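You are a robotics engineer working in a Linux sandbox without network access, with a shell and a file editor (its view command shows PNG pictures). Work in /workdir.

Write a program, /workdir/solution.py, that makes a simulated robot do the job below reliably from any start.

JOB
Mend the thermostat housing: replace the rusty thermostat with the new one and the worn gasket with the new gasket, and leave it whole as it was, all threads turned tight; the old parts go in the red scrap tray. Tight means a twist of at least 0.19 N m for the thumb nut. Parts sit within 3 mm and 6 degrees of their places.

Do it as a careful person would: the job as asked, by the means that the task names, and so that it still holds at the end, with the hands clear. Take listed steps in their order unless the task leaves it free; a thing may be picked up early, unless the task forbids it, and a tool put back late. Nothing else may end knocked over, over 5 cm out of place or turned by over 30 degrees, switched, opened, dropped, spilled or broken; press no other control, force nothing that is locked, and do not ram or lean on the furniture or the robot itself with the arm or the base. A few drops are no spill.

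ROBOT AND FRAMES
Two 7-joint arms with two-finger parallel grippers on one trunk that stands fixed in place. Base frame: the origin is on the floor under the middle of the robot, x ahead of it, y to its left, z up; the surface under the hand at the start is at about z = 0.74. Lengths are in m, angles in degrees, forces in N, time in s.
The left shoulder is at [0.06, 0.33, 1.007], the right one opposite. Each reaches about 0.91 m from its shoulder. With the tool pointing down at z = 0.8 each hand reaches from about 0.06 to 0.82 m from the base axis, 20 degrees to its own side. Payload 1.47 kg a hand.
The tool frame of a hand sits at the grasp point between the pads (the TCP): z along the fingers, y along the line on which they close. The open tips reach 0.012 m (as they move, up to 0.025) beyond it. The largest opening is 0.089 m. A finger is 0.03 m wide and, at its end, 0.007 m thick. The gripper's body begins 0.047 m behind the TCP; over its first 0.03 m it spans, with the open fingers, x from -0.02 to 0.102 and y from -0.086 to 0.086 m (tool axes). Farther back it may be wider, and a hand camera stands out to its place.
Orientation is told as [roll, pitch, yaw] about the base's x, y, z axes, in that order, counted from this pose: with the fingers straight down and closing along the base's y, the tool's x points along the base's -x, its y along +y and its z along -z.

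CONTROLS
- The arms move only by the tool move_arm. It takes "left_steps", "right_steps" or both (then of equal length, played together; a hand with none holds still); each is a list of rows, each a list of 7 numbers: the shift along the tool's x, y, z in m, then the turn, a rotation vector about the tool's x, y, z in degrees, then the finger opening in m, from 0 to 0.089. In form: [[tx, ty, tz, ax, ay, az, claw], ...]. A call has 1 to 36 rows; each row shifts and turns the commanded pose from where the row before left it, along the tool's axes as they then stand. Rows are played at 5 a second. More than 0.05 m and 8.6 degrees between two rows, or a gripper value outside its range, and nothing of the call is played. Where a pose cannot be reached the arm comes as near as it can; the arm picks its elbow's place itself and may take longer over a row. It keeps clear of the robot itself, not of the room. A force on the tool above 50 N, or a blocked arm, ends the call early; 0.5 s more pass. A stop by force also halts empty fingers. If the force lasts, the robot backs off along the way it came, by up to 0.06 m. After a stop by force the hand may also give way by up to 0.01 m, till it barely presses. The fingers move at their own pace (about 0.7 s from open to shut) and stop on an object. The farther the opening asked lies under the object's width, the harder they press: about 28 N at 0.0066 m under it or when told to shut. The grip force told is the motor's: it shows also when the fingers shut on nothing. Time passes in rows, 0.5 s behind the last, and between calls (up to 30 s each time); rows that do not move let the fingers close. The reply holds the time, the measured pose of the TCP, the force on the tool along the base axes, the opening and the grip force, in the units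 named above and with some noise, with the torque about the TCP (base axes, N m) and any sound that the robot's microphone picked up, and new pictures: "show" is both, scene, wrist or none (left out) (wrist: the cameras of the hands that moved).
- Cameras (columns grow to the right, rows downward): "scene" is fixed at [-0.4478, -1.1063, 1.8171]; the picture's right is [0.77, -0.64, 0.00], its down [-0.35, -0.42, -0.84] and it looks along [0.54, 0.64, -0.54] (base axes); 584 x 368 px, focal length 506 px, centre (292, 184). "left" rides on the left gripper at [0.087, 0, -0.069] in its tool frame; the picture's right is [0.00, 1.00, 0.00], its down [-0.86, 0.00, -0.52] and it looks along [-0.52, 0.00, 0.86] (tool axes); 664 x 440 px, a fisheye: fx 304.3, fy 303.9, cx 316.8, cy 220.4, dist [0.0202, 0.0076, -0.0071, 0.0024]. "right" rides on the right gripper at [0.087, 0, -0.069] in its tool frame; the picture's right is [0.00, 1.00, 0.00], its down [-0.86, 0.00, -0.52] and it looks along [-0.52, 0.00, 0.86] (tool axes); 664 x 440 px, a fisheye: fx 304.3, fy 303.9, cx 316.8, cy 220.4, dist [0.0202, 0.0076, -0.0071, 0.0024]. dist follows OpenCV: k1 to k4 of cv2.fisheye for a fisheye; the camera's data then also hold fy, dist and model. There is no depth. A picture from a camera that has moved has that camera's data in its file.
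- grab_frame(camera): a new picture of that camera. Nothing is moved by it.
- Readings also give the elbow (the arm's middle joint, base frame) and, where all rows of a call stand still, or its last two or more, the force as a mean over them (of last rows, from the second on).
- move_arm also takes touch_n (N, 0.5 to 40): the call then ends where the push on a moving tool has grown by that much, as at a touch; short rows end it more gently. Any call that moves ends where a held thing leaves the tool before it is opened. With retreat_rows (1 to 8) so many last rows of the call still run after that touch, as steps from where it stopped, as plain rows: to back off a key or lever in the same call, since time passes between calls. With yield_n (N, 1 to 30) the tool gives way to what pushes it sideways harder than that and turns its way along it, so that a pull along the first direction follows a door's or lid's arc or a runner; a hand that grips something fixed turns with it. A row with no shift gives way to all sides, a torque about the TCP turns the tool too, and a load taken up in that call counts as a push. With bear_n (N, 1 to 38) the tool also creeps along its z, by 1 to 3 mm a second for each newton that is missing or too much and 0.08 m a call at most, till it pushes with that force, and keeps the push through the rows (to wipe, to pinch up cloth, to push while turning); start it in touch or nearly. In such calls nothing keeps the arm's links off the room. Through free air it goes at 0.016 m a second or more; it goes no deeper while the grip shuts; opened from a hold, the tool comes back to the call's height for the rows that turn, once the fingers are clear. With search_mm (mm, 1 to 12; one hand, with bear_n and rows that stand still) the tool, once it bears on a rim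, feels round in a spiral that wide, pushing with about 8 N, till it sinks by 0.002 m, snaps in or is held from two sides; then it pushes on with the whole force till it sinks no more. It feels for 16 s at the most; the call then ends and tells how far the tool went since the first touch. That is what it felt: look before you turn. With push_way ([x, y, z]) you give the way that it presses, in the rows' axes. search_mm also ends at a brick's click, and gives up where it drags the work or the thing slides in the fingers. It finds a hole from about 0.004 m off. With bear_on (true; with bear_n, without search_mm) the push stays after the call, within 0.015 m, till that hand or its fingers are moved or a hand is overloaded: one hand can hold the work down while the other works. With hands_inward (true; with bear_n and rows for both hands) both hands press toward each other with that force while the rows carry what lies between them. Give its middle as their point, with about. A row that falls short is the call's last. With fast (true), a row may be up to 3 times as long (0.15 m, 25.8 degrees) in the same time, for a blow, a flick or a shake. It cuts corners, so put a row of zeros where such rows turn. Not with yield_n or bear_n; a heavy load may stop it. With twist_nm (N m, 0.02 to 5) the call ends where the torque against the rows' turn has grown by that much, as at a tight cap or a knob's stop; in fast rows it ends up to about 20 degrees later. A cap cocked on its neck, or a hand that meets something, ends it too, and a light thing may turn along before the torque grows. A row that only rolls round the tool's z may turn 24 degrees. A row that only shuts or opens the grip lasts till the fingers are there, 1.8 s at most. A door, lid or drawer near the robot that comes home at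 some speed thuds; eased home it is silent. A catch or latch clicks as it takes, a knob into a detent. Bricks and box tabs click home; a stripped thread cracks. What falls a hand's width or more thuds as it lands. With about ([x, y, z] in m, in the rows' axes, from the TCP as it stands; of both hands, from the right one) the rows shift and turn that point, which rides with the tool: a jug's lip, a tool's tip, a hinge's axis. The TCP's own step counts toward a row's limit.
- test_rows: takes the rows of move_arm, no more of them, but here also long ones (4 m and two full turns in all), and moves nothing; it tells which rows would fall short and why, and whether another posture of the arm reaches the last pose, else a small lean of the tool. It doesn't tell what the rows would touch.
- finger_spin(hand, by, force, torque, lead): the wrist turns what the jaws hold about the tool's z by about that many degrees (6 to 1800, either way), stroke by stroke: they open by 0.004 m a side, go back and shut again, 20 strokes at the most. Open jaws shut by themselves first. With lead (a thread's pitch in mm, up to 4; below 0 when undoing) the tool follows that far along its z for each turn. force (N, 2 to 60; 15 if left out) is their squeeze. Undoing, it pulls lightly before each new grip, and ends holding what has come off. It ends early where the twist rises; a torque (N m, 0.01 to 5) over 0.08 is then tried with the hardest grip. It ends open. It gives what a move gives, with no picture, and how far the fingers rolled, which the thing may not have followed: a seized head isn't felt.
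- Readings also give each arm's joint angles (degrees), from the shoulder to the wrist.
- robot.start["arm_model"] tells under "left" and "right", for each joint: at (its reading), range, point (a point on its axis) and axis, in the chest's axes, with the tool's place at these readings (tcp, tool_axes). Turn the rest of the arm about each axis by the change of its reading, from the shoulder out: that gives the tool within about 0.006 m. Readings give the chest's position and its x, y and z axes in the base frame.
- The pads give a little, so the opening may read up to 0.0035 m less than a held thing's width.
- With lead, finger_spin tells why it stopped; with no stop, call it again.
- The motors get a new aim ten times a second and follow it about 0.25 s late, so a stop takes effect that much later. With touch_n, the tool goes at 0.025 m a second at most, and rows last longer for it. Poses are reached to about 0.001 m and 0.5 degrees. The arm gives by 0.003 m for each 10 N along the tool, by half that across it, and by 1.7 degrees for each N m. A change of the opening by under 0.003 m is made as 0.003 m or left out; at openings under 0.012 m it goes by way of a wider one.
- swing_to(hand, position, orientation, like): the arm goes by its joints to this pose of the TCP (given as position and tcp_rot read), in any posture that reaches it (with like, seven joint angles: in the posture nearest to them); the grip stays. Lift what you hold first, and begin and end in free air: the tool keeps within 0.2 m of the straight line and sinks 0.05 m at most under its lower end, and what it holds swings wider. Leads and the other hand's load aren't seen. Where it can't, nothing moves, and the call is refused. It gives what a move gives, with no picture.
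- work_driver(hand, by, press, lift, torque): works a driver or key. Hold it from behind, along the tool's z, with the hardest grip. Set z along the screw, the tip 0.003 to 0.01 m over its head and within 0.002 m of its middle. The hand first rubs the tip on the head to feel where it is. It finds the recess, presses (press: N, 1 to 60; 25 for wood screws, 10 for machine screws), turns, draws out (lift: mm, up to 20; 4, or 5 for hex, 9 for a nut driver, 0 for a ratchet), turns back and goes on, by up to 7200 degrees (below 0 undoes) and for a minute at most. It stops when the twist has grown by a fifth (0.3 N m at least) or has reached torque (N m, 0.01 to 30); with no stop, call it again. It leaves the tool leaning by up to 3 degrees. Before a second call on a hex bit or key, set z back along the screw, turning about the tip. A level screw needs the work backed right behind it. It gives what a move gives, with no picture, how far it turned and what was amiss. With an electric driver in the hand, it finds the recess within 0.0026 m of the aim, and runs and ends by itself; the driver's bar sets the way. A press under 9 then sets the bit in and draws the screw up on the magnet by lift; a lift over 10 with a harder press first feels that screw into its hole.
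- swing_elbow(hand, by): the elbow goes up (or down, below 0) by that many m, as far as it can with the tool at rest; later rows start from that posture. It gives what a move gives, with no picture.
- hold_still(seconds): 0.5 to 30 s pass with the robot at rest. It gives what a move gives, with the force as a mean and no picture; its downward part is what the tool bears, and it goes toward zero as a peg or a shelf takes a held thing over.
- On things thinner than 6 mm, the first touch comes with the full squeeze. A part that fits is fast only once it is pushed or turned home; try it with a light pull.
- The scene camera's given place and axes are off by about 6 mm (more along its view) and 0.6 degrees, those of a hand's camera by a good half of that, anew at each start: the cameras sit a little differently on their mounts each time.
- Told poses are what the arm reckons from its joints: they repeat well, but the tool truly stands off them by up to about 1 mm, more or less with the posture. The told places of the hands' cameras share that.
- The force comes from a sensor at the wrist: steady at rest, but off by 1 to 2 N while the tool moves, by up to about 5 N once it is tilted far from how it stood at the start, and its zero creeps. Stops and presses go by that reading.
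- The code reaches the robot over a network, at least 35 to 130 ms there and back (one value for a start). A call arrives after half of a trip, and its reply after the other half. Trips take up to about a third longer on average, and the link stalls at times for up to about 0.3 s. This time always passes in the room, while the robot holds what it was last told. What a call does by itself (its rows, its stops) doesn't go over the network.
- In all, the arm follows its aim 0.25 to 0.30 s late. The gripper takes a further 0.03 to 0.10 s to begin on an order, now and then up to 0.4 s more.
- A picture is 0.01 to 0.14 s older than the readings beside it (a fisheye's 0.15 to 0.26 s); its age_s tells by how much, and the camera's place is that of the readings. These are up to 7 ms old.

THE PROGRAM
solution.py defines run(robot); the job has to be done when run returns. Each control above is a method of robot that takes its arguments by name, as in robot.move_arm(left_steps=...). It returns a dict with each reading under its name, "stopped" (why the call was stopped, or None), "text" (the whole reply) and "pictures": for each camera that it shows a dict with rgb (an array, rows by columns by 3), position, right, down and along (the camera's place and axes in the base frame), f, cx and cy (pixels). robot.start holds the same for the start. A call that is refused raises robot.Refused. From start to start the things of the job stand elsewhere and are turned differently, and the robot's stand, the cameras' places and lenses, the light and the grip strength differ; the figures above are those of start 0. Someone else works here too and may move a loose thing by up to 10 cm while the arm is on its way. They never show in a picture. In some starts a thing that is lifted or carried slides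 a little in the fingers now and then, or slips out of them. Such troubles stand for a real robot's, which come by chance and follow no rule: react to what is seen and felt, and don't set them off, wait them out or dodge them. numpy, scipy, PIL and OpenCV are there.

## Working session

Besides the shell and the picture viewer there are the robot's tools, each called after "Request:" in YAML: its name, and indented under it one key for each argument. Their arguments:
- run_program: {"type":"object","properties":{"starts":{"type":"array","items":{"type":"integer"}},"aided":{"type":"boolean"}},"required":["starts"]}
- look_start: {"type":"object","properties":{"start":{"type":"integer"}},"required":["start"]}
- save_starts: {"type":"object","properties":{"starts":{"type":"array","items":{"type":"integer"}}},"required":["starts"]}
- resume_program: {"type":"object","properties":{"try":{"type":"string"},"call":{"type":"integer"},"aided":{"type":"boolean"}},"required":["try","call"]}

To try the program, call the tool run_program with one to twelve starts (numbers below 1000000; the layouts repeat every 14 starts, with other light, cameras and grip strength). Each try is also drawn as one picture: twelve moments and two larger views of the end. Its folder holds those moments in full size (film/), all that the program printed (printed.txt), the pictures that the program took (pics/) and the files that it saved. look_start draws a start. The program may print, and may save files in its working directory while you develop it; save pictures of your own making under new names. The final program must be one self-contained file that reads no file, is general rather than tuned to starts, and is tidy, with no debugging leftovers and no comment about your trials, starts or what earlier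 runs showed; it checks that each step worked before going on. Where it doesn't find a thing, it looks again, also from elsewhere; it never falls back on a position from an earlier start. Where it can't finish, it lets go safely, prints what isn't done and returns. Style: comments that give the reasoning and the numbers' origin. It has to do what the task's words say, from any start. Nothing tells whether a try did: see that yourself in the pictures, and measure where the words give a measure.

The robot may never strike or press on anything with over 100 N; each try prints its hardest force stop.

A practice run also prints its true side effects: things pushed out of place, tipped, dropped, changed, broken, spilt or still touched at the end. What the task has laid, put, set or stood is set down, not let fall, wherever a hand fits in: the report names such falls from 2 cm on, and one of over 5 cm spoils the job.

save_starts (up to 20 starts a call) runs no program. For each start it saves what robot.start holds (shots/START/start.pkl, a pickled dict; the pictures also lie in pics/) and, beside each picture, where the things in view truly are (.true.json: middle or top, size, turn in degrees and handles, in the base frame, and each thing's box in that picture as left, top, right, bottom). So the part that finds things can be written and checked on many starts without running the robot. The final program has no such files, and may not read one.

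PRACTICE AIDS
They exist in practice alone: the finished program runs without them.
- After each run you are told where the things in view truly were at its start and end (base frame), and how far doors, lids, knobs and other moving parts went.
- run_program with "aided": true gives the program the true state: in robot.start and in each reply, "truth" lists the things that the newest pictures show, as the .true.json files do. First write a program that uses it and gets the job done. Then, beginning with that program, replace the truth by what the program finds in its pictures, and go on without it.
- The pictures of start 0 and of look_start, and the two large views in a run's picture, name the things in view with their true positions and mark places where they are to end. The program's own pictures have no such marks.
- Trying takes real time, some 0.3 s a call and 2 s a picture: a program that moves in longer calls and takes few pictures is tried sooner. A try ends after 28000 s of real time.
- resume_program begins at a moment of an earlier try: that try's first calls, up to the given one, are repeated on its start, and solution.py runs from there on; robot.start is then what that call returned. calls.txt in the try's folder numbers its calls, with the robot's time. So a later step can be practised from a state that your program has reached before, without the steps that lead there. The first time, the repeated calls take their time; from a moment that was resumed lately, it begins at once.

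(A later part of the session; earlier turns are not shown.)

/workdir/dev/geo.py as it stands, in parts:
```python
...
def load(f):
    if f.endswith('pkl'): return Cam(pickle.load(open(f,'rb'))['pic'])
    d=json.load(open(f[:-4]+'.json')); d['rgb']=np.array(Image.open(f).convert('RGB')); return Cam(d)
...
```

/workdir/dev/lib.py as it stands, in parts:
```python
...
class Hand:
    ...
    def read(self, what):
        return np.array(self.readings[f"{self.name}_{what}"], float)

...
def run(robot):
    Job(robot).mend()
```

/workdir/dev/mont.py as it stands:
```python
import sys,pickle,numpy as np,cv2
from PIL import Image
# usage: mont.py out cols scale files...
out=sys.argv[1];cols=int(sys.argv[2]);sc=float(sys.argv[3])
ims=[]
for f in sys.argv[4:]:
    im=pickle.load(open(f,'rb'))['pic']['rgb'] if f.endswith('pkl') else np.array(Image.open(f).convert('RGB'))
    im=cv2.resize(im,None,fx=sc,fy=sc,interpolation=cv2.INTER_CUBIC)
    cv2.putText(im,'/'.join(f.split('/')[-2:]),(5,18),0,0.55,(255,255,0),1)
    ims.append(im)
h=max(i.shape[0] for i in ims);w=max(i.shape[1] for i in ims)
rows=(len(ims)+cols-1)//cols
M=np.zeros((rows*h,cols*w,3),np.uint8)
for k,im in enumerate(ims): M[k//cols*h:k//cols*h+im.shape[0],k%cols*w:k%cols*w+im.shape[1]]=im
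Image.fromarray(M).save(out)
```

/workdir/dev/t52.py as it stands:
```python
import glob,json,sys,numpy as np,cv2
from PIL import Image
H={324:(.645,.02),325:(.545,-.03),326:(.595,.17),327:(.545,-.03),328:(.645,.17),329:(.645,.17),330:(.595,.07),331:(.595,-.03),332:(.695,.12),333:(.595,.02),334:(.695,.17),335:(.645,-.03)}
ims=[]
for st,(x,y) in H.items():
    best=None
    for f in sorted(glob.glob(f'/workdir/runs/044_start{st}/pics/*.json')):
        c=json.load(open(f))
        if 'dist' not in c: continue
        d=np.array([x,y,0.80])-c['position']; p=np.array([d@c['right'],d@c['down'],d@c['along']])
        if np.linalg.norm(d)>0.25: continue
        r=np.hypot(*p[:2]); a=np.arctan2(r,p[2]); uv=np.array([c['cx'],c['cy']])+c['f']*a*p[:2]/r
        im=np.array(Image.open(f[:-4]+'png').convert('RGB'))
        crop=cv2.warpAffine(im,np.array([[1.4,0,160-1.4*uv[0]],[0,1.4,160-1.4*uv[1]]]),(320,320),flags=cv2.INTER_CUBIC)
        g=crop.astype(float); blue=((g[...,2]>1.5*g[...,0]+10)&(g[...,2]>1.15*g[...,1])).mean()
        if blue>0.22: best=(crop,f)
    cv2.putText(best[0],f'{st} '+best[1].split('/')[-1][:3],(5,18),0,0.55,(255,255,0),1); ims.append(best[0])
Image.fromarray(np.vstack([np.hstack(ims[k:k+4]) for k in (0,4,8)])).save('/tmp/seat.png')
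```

Request:
run_program:
  starts: [336,337,338,339,340,341,342,343,344,345,346,347]

```text
start 336: the program ran to its end; ended at 839 s after 434 calls; force stops 0; side effects: none; picture: runs/047_start336/film.png
truly, at the start (base frame, m): new thermostat middle [0.439, -0.057, 0.763], turned 178.0 degrees; new gasket middle [0.487, -0.345, 0.746], turned -150.0 degrees; water outlet middle [0.65, 0.12, 0.855], turned -90.0 degrees; thumb nut middle [0.645, 0.174, 0.834], turned -90.0 degrees; thumb nut middle [0.645, 0.066, 0.834], turned -90.0 degrees; worn gasket middle [0.645, 0.12, 0.81], turned -90.0 degrees; red scrap tray top [0.567, 0.419, 0.744], turned -60.0 degrees; red scrap tray middle [0.567, 0.419, 0.752], turned -60.0 degrees
truly, at the end (base frame, m): new gasket middle [0.645, 0.12, 0.81], turned 90.0 degrees; water outlet middle [0.65, 0.12, 0.855], turned -90.0 degrees; thumb nut middle [0.645, 0.174, 0.834], turned -110.0 degrees; thumb nut middle [0.645, 0.066, 0.834], turned -3.0 degrees; rusty thermostat middle [0.602, 0.359, 0.767], turned -60.0 degrees; worn gasket middle [0.56, 0.447, 0.75], turned -60.0 degrees; red scrap tray top [0.567, 0.419, 0.744], turned -60.0 degrees; belt pulley middle [0.393, -0.318, 0.749], turned -71.0 degrees; red scrap tray middle [0.567, 0.419, 0.752], turned -60.0 degrees; ribbed board middle [0.499, -0.25, 0.748], turned -69.0 degrees
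rusty thermostat: the rusty thermostat is not where it was; trying again
The housing is mended.

start 337: the program ran to its end; ended at 799 s after 421 calls; force stops 0; side effects: none; picture: runs/047_start337/film.png
truly, at the start (base frame, m): new thermostat middle [0.668, -0.269, 0.763], turned -130.0 degrees; new gasket middle [0.605, -0.451, 0.758], turned 163.0 degrees; water outlet middle [0.6, -0.03, 0.855], turned -90.0 degrees; thumb nut middle [0.595, 0.024, 0.834], turned -90.0 degrees; thumb nut middle [0.595, -0.084, 0.834], turned -90.0 degrees; worn gasket middle [0.595, -0.03, 0.81], turned -90.0 degrees; red scrap tray top [0.586, 0.217, 0.744], turned -69.0 degrees; drilled block middle [0.575, -0.24, 0.756], turned -90.0 degrees
truly, at the end (base frame, m): water outlet middle [0.599, -0.03, 0.855], turned -90.0 degrees; thumb nut middle [0.595, 0.024, 0.834], turned 75.0 degrees; rusty thermostat middle [0.639, 0.164, 0.767], turned -70.0 degrees; worn gasket middle [0.577, 0.243, 0.75], turned -69.0 degrees; belt pulley middle [0.467, -0.43, 0.749], turned -92.0 degrees
The housing is mended.

start 338: the program ran to its end; ended at 763 s after 419 calls; force stops 0; side effects: none; picture: runs/047_start338/film.png
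truly, at the start (base frame, m): new thermostat middle [0.466, -0.072, 0.763], turned -80.0 degrees; new gasket middle [0.661, -0.432, 0.756], turned -80.0 degrees; water outlet middle [0.65, 0.02, 0.855], turned -90.0 degrees; thumb nut middle [0.645, 0.074, 0.834], turned -90.0 degrees; thumb nut middle [0.645, -0.034, 0.834], turned -90.0 degrees; worn gasket middle [0.645, 0.02, 0.81], turned -90.0 degrees; red scrap tray top [0.777, 0.227, 0.744], turned -84.0 degrees; belt pulley middle [0.517, -0.38, 0.749], turned -92.0 degrees; drilled block middle [0.625, -0.19, 0.756], turned -90.0 degrees; ribbed board middle [0.665, -0.342, 0.748], turned -72.0 degrees
truly, at the end (base frame, m): new gasket middle [0.645, 0.02, 0.81], turned -90.0 degrees; water outlet middle [0.65, 0.02, 0.855], turned -90.0 degrees; thumb nut middle [0.645, 0.074, 0.834], turned -2.0 degrees; thumb nut middle [0.645, -0.034, 0.834], turned 46.0 degrees; rusty thermostat middle [0.755, 0.154, 0.767], turned -54.0 degrees; worn gasket middle [0.775, 0.255, 0.75], turned -84.0 degrees; red scrap tray top [0.777, 0.227, 0.744], turned -84.0 degrees; belt pulley middle [0.517, -0.38, 0.749], turned -92.0 degrees
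The housing is mended.

start 339: the program ran to its end; ended at 827 s after 438 calls; force stops 0; side effects: none; picture: runs/047_start339/film.png
truly, at the start (base frame, m): new thermostat middle [0.647, -0.119, 0.763], turned -93.0 degrees; new gasket middle [0.344, -0.305, 0.756], turned 22.0 degrees; water outlet middle [0.55, -0.03, 0.855], turned -90.0 degrees; thumb nut middle [0.545, 0.024, 0.834], turned -90.0 degrees; thumb nut middle [0.545, -0.084, 0.834], turned -90.0 degrees; worn gasket middle [0.545, -0.03, 0.81], turned -90.0 degrees; red scrap tray top [0.575, 0.211, 0.744], turned -126.0 degrees; drilled block middle [0.525, -0.24, 0.756], turned -90.0 degrees; belt pulley middle [0.302, -0.341, 0.749], turned -93.0 degrees; ribbed board middle [0.54, -0.405, 0.748], turned -90.0 degrees
truly, at the end (base frame, m): new gasket middle [0.545, -0.03, 0.81], turned -90.0 degrees; water outlet middle [0.549, -0.03, 0.855], turned -90.0 degrees; thumb nut middle [0.545, 0.024, 0.834], turned 105.0 degrees; thumb nut middle [0.545, -0.084, 0.834], turned 32.0 degrees; rusty thermostat middle [0.558, 0.137, 0.767], turned -66.0 degrees; worn gasket middle [0.593, 0.234, 0.75], turned 53.0 degrees; red scrap tray top [0.575, 0.211, 0.744], turned -126.0 degrees; belt pulley middle [0.302, -0.341, 0.749], turned -93.0 degrees; ribbed board middle [0.54, -0.405, 0.748], turned -90.0 degrees
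left thumb nut: the fingers missed it; trying again
The housing is mended.

start 340: the program ran to its end; ended at 814 s after 438 calls; force stops 0; side effects: none; picture: runs/047_start340/film.png
truly, at the start (base frame, m): new thermostat middle [0.485, 0.088, 0.763], turned -166.0 degrees; new gasket middle [0.628, -0.265, 0.757], turned -63.0 degrees; water outlet middle [0.6, 0.17, 0.855], turned -90.0 degrees; thumb nut middle [0.595, 0.224, 0.834], turned -90.0 degrees; thumb nut middle [0.595, 0.116, 0.834], turned -90.0 degrees; worn gasket middle [0.595, 0.17, 0.81], turned -90.0 degrees; red scrap tray top [0.562, 0.42, 0.744], turned -50.0 degrees; red scrap tray middle [0.562, 0.42, 0.752], turned -50.0 degrees
truly, at the end (base frame, m): new gasket middle [0.595, 0.171, 0.81], turned -90.0 degrees; water outlet middle [0.6, 0.17, 0.855], turned -90.0 degrees; thumb nut middle [0.595, 0.224, 0.834], turned 27.0 degrees; thumb nut middle [0.595, 0.116, 0.834], turned 62.0 degrees; worn gasket middle [0.581, 0.399, 0.75], turned -50.0 degrees; red scrap tray middle [0.562, 0.42, 0.752], turned -50.0 degrees; belt pulley middle [0.467, -0.23, 0.749], turned -92.0 degrees
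new gasket: it slipped out of the fingers; trying again
The housing is mended.

start 341: the program ran to its end; ended at 771 s after 419 calls; force stops 0; side effects: none; picture: runs/047_start341/film.png
truly, at the start (base frame, m): new thermostat middle [0.611, -0.225, 0.763], turned -79.0 degrees; new gasket middle [0.596, -0.473, 0.757], turned 90.0 degrees; water outlet middle [0.55, -0.03, 0.855], turned -90.0 degrees; thumb nut middle [0.545, 0.024, 0.834], turned -90.0 degrees; thumb nut middle [0.545, -0.084, 0.834], turned -90.0 degrees; worn gasket middle [0.545, -0.03, 0.81], turned -90.0 degrees; red scrap tray top [0.61, 0.244, 0.744], turned -72.0 degrees; drilled block middle [0.525, -0.24, 0.756], turned -90.0 degrees; belt pulley middle [0.417, -0.43, 0.749], turned -92.0 degrees
truly, at the end (base frame, m): new gasket middle [0.546, -0.029, 0.81], turned 90.0 degrees; water outlet middle [0.55, -0.03, 0.855], turned -90.0 degrees; thumb nut middle [0.545, 0.024, 0.834], turned 103.0 degrees; thumb nut middle [0.545, -0.084, 0.834], turned 71.0 degrees; rusty thermostat middle [0.603, 0.167, 0.767], turned -71.0 degrees; worn gasket middle [0.602, 0.271, 0.75], turned 109.0 degrees; red scrap tray top [0.61, 0.244, 0.744], turned -72.0 degrees; belt pulley middle [0.417, -0.43, 0.749], turned -92.0 degrees; ribbed board middle [0.555, -0.416, 0.748], turned -60.0 degrees
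The housing is mended.

start 342: the program ran to its end; ended at 822 s after 447 calls; force stops 0; side effects: none; picture: runs/047_start342/film.png
truly, at the start (base frame, m): new thermostat middle [0.466, 0.053, 0.763], turned 147.0 degrees; new gasket middle [0.678, -0.242, 0.757], turned 103.0 degrees; water outlet middle [0.65, 0.17, 0.855], turned -90.0 degrees; thumb nut middle [0.645, 0.224, 0.834], turned -90.0 degrees; thumb nut middle [0.645, 0.116, 0.834], turned -90.0 degrees; worn gasket middle [0.645, 0.17, 0.81], turned -90.0 degrees; red scrap tray top [0.751, 0.452, 0.744], turned -121.0 degrees; belt pulley middle [0.517, -0.23, 0.749], turned -92.0 degrees; drilled block middle [0.625, -0.04, 0.756], turned -90.0 degrees; ribbed board middle [0.639, -0.175, 0.748], turned -77.0 degrees
truly, at the end (base frame, m): new gasket middle [0.645, 0.17, 0.81], turned 90.0 degrees; water outlet middle [0.65, 0.171, 0.855], turned -90.0 degrees; thumb nut middle [0.645, 0.224, 0.834], turned -86.0 degrees; thumb nut middle [0.645, 0.116, 0.834], turned 75.0 degrees; rusty thermostat middle [0.761, 0.527, 0.767], turned -1.0 degrees; worn gasket middle [0.743, 0.424, 0.75], turned -121.0 degrees; red scrap tray top [0.751, 0.452, 0.744], turned -121.0 degrees
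The housing is mended.

start 343: the program ran to its end; ended at 807 s after 436 calls; force stops 0; side effects: none; picture: runs/047_start343/film.png
truly, at the start (base frame, m): new thermostat middle [0.501, 0.037, 0.763], turned 118.0 degrees; new gasket middle [0.761, -0.246, 0.757], turned 158.0 degrees; water outlet middle [0.65, 0.17, 0.855], turned -90.0 degrees; thumb nut middle [0.645, 0.224, 0.834], turned -90.0 degrees; thumb nut middle [0.645, 0.116, 0.834], turned -90.0 degrees; worn gasket middle [0.645, 0.17, 0.81], turned -90.0 degrees; red scrap tray top [0.76, 0.403, 0.744], turned -112.0 degrees
truly, at the end (base frame, m): new gasket middle [0.645, 0.169, 0.81], turned -90.0 degrees; water outlet middle [0.65, 0.17, 0.855], turned -90.0 degrees; thumb nut middle [0.645, 0.224, 0.834], turned 9.0 degrees; thumb nut middle [0.645, 0.116, 0.834], turned 72.0 degrees; rusty thermostat middle [0.758, 0.48, 0.767], turned -22.0 degrees; worn gasket middle [0.758, 0.375, 0.75], turned -112.0 degrees; red scrap tray top [0.76, 0.403, 0.744], turned -112.0 degrees
The housing is mended.

start 344: the program ran to its end; ended at 759 s after 417 calls; force stops 0; side effects: none; picture: runs/047_start344/film.png
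truly, at the start (base frame, m): new thermostat middle [0.41, -0.083, 0.763], turned -2.0 degrees; new gasket middle [0.734, -0.363, 0.755], turned -59.0 degrees; water outlet middle [0.6, 0.07, 0.855], turned -90.0 degrees; thumb nut middle [0.595, 0.124, 0.834], turned -90.0 degrees; thumb nut middle [0.595, 0.016, 0.834], turned -90.0 degrees; worn gasket middle [0.595, 0.07, 0.81], turned -90.0 degrees; red scrap tray top [0.602, 0.318, 0.744], turned -77.0 degrees
truly, at the end (base frame, m): new gasket middle [0.595, 0.07, 0.81], turned -90.0 degrees; water outlet middle [0.6, 0.071, 0.855], turned -90.0 degrees; thumb nut middle [0.595, 0.124, 0.834], turned -24.0 degrees; thumb nut middle [0.595, 0.016, 0.834], turned 73.0 degrees; rusty thermostat middle [0.589, 0.243, 0.767], turned -77.0 degrees; worn gasket middle [0.597, 0.346, 0.75], turned -77.0 degrees; belt pulley middle [0.467, -0.33, 0.749], turned -92.0 degrees
The housing is mended.

start 345: the program ran to its end; ended at 969 s after 493 calls; force stops 0; side effects: none; picture: runs/047_start345/film.png
truly, at the start (base frame, m): new thermostat middle [0.485, -0.355, 0.763], turned 122.0 degrees; new gasket middle [0.542, -0.5, 0.762], turned 105.0 degrees; water outlet middle [0.6, -0.03, 0.855], turned -90.0 degrees; thumb nut middle [0.595, 0.024, 0.834], turned -90.0 degrees; thumb nut middle [0.595, -0.084, 0.834], turned -90.0 degrees; worn gasket middle [0.595, -0.03, 0.81], turned -90.0 degrees; red scrap tray top [0.664, 0.199, 0.744], turned -54.0 degrees
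truly, at the end (base frame, m): new gasket middle [0.595, -0.03, 0.81], turned 90.0 degrees; water outlet middle [0.6, -0.029, 0.855], turned -90.0 degrees; thumb nut middle [0.595, 0.024, 0.834], turned 32.0 degrees; thumb nut middle [0.595, -0.084, 0.834], turned 13.0 degrees; rusty thermostat middle [0.624, 0.256, 0.767], turned -84.0 degrees; worn gasket middle [0.682, 0.176, 0.75], turned -55.0 degrees; red scrap tray top [0.664, 0.199, 0.744], turned -54.0 degrees; belt pulley middle [0.495, -0.5, 0.749], turned -69.0 degrees; ribbed board middle [0.597, -0.427, 0.748], turned -66.0 degrees
water outlet: it slipped out of the fingers; trying again
right thumb nut: it slipped out of the fingers; trying again
right thumb nut: it slipped out of the fingers; trying again
The housing is mended.

start 346: the program ran to its end; ended at 1056 s after 519 calls; force stops 0; side effects: none; picture: runs/047_start346/film.png
truly, at the start (base frame, m): new thermostat middle [0.799, 0.015, 0.763], turned 4.0 degrees; new gasket middle [0.737, -0.276, 0.762], turned -70.0 degrees; water outlet middle [0.7, 0.12, 0.855], turned -90.0 degrees; thumb nut middle [0.695, 0.174, 0.834], turned -90.0 degrees; thumb nut middle [0.695, 0.066, 0.834], turned -90.0 degrees; worn gasket middle [0.695, 0.12, 0.81], turned -90.0 degrees; red scrap tray top [0.638, 0.387, 0.744], turned -100.0 degrees
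truly, at the end (base frame, m): new gasket middle [0.695, 0.12, 0.81], turned 90.0 degrees; water outlet middle [0.7, 0.12, 0.855], turned -90.0 degrees; thumb nut middle [0.695, 0.174, 0.834], turned -113.0 degrees; thumb nut middle [0.695, 0.066, 0.834], turned 72.0 degrees; rusty thermostat middle [0.68, 0.451, 0.767], turned -40.0 degrees; worn gasket middle [0.64, 0.358, 0.75], turned -100.0 degrees; red scrap tray top [0.638, 0.387, 0.744], turned -100.0 degrees
left thumb nut: it slipped out of the fingers; trying again
new thermostat: it slipped out of the fingers; trying again
The housing is mended.

start 347: the program ran to its end; ended at 894 s after 513 calls; force stops 0; side effects: none; picture: runs/047_start347/film.png
truly, at the start (base frame, m): new thermostat middle [0.426, -0.1, 0.763], turned -71.0 degrees; new gasket middle [0.556, -0.389, 0.757], turned 34.0 degrees; water outlet middle [0.6, 0.02, 0.855], turned -90.0 degrees; thumb nut middle [0.595, 0.074, 0.834], turned -90.0 degrees; thumb nut middle [0.595, -0.034, 0.834], turned -90.0 degrees; worn gasket middle [0.595, 0.02, 0.81], turned -90.0 degrees; red scrap tray top [0.484, 0.298, 0.744], turned -59.0 degrees; drilled block middle [0.575, -0.19, 0.756], turned -90.0 degrees; red scrap tray middle [0.484, 0.298, 0.752], turned -59.0 degrees
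truly, at the end (base frame, m): new gasket middle [0.595, 0.02, 0.81], turned 90.0 degrees; water outlet middle [0.6, 0.021, 0.855], turned -90.0 degrees; thumb nut middle [0.595, 0.074, 0.834], turned -105.0 degrees; thumb nut middle [0.595, -0.034, 0.834], turned 73.0 degrees; rusty thermostat middle [0.476, 0.373, 0.767], turned -58.0 degrees; worn gasket middle [0.494, 0.27, 0.75], turned -59.0 degrees; red scrap tray top [0.484, 0.298, 0.744], turned -59.0 degrees; belt pulley middle [0.467, -0.38, 0.749], turned -92.0 degrees; red scrap tray middle [0.484, 0.298, 0.752], turned -59.0 degrees
The housing is mended.
```

```bash
cd /workdir/dev; python3 - <<'EOF'
s=open('t52.py').read()
import re
s=re.sub(r"H=\{.*\}","H={336:(.645,.12),337:(.595,-.03),338:(.645,.02),339:(.545,-.03),340:(.595,.17),341:(.545,-.03),342:(.645,.17),343:(.645,.17),344:(.595,.07),345:(.595,-.03),346:(.695,.12),347:(.595,.02)}",s).replace('044_','047_')
open('t53.py','w').write(s)
EOF
python3 t53.py; cd ../runs; python3 - <<'EOF'
import glob,json,subprocess,numpy as np
a=sorted(glob.glob('047_start337/pics/*t.png'))[-2:]
b=[f[:-4]+'png' for f in sorted(glob.glob('047_start340/pics/*t.json')) if np.linalg.norm(np.array(json.load(open(f))['position'][:2])-(0.562,0.42))<0.17 and f.split('/')[-1][:3]!='000']
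print(a,b)
subprocess.run(['python3','../dev/mont.py','/tmp/hid.png','2','0.95',*a,b[-1],sorted(glob.glob('047_start340/pics/*t.png'))[-2]])
EOF
```

```text
['047_start337/pics/433_right.png', '047_start337/pics/448_right.png'] ['047_start340/pics/012_left.png', '047_start340/pics/075_left.png', '047_start340/pics/082_left.png', '047_start340/pics/189_left.png', '047_start340/pics/196_left.png', '047_start340/pics/198_left.png', '047_start340/pics/209_left.png', '047_start340/pics/216_left.png', '047_start340/pics/229_left.png', '047_start340/pics/232_left.png', '047_start340/pics/333_left.png', '047_start340/pics/336_left.png', '047_start340/pics/460_left.png']
```

View /tmp/seat.png

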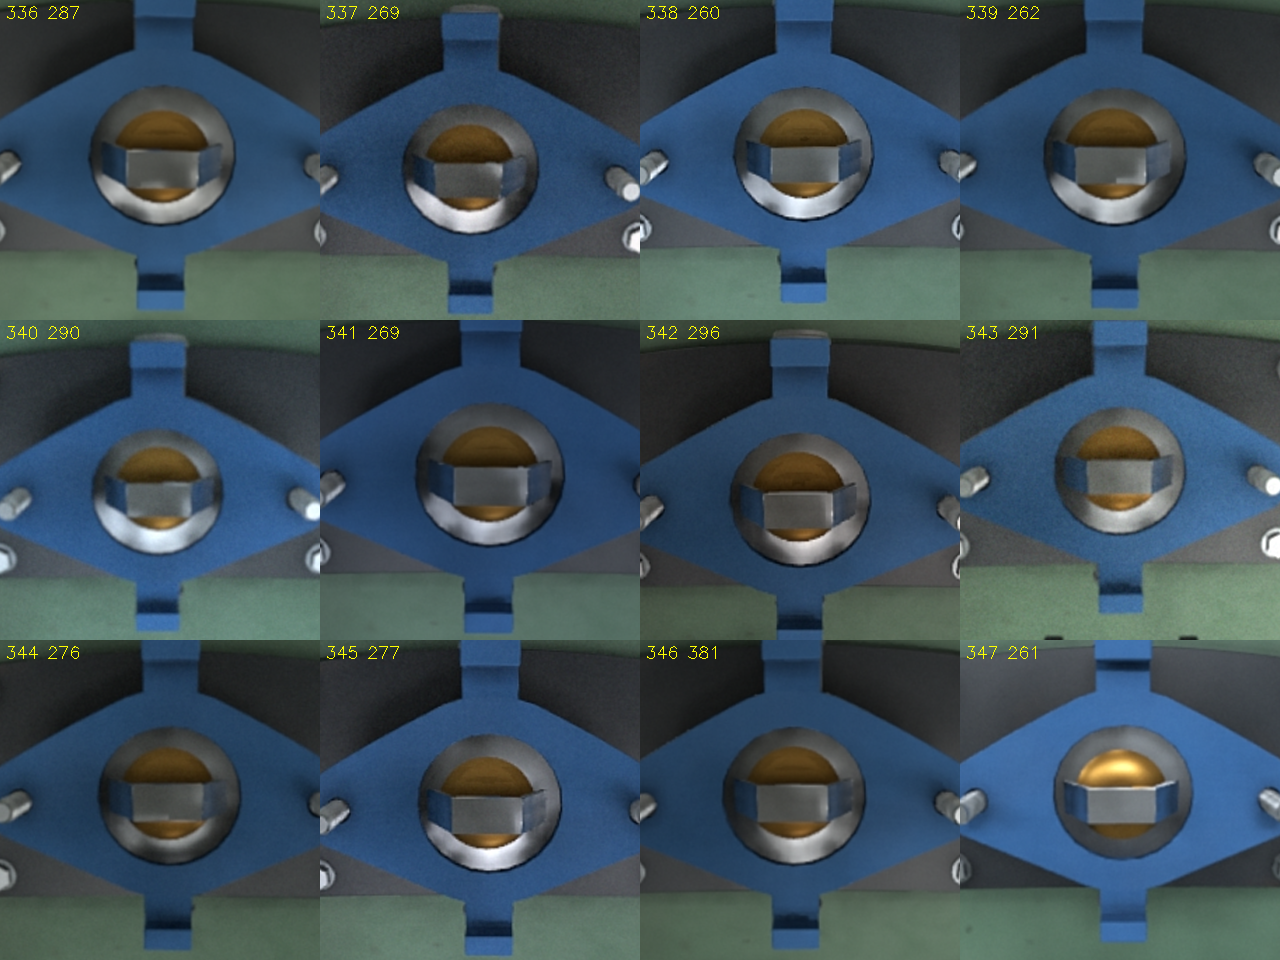

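View /tmp/hid.png

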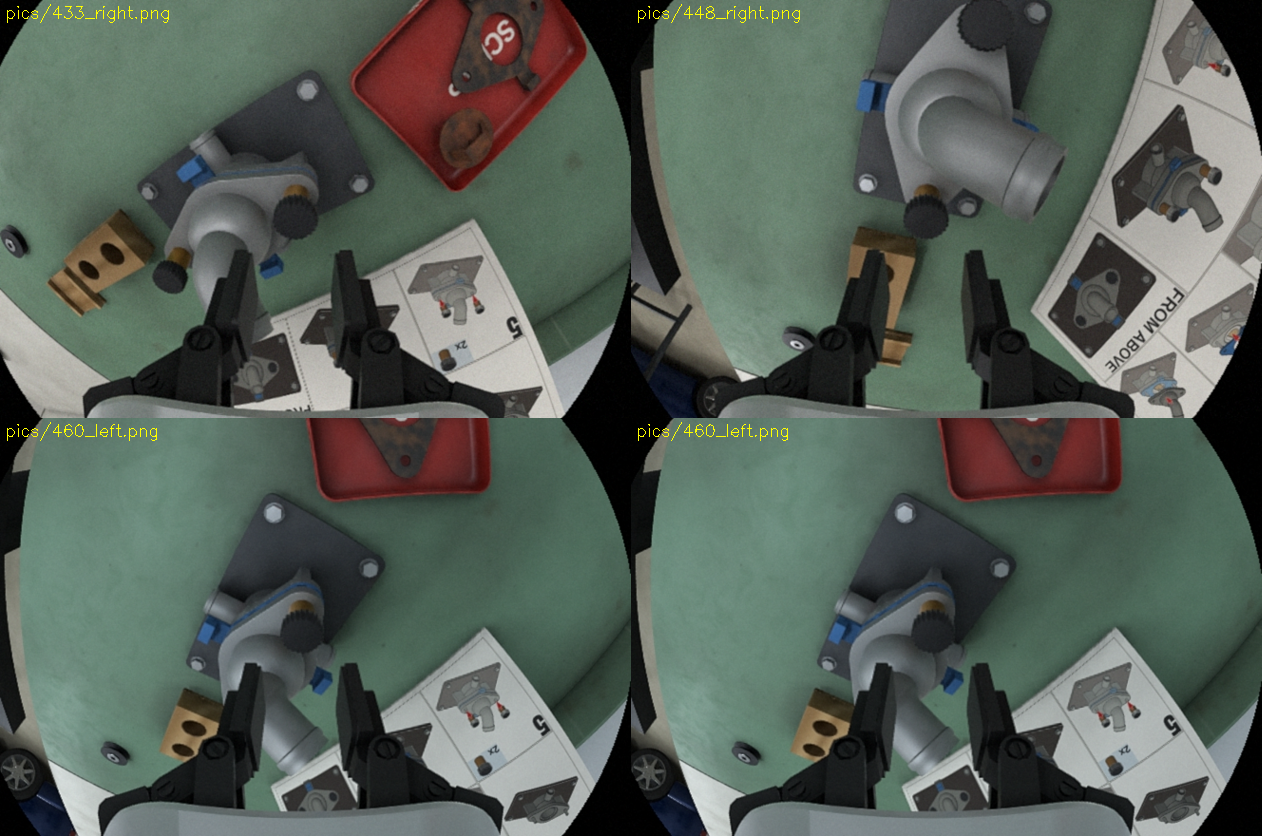

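View /workdir/runs/047_start340/film.png

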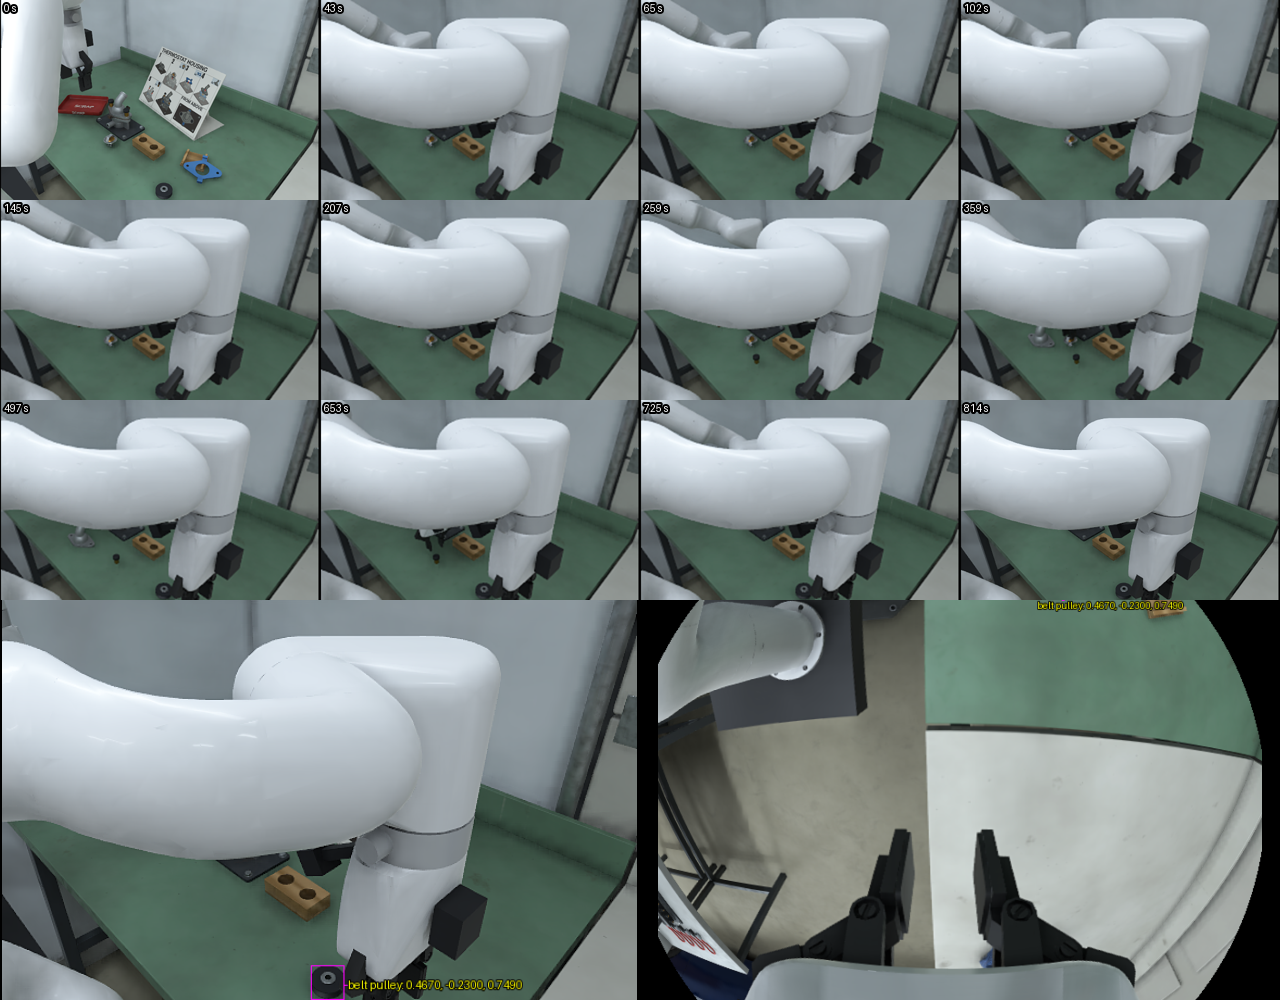

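```bash
cd /workdir/runs; ls 047_start336/pics/*.png | sed 's/.*\///' | tr '\n' ' '; python3 - <<'EOF'
import glob,subprocess
a=[f for f in sorted(glob.glob('047_start336/pics/*t.png')) if 190<int(f.split('/')[-1][:3])<232]
print(a)
subprocess.run(['python3','../dev/mont.py','/tmp/hid.png','3','0.64','047_start340/pics/216_left.png',*a[:8]])
EOF
```

```text
000_left.png 000_right.png 000_scene.png 004_left.png 007_left.png 012_left.png 080_left.png 087_left.png 091_left.png 147_left.png 154_left.png 157_left.png 169_left.png 176_left.png 180_left.png 192_left.png 199_left.png 201_left.png 213_left.png 220_left.png 223_left.png 225_left.png 228_left.png 230_left.png 233_left.png 244_left.png 247_left.png 256_left.png 259_right.png 262_right.png 265_right.png 275_right.png 279_right.png 287_right.png 291_left.png 303_left.png 306_left.png 315_left.png 320_left.png 328_left.png 331_left.png 376_left.png 384_left.png 387_left.png 443_left.png 466_left.png ['047_start336/pics/192_left.png', '047_start336/pics/199_left.png', '047_start336/pics/201_left.png', '047_start336/pics/213_left.png', '047_start336/pics/220_left.png', '047_start336/pics/223_left.png', '047_start336/pics/225_left.png', '047_start336/pics/228_left.png', '047_start336/pics/230_left.png']
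```

View /tmp/hid.png

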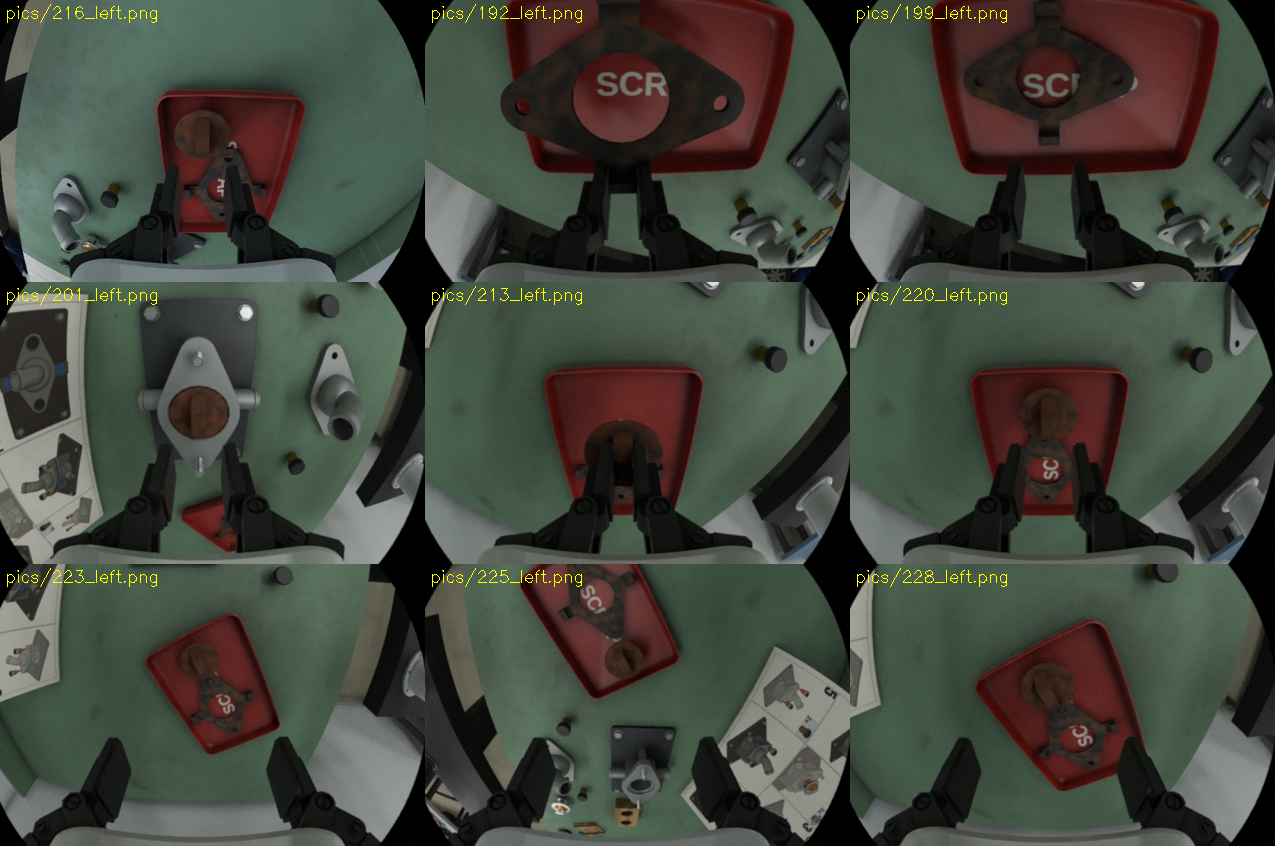

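```bash
cd /workdir; cmp solution.py runs/047_start347/solution.py && echo "solution.py is the file that was tried"; cat runs/044_start*/printed.txt runs/047_start*/printed.txt | sed 's/^[a-z ]*: //' | sort | uniq -c; echo; grep -l slipped runs/04[47]_start*/printed.txt | wc -l; grep -niE "start [0-9]|trial|debug|todo|earlier run" solution.py
```

```text
solution.py is the file that was tried
     24 The housing is mended.
      4 it has been moved; trying again
     10 it slipped out of the fingers; trying again
      1 something lies where it was to go; trying again
      2 the fingers missed it; trying again
      1 the rusty thermostat is not where it was; trying again

6
```

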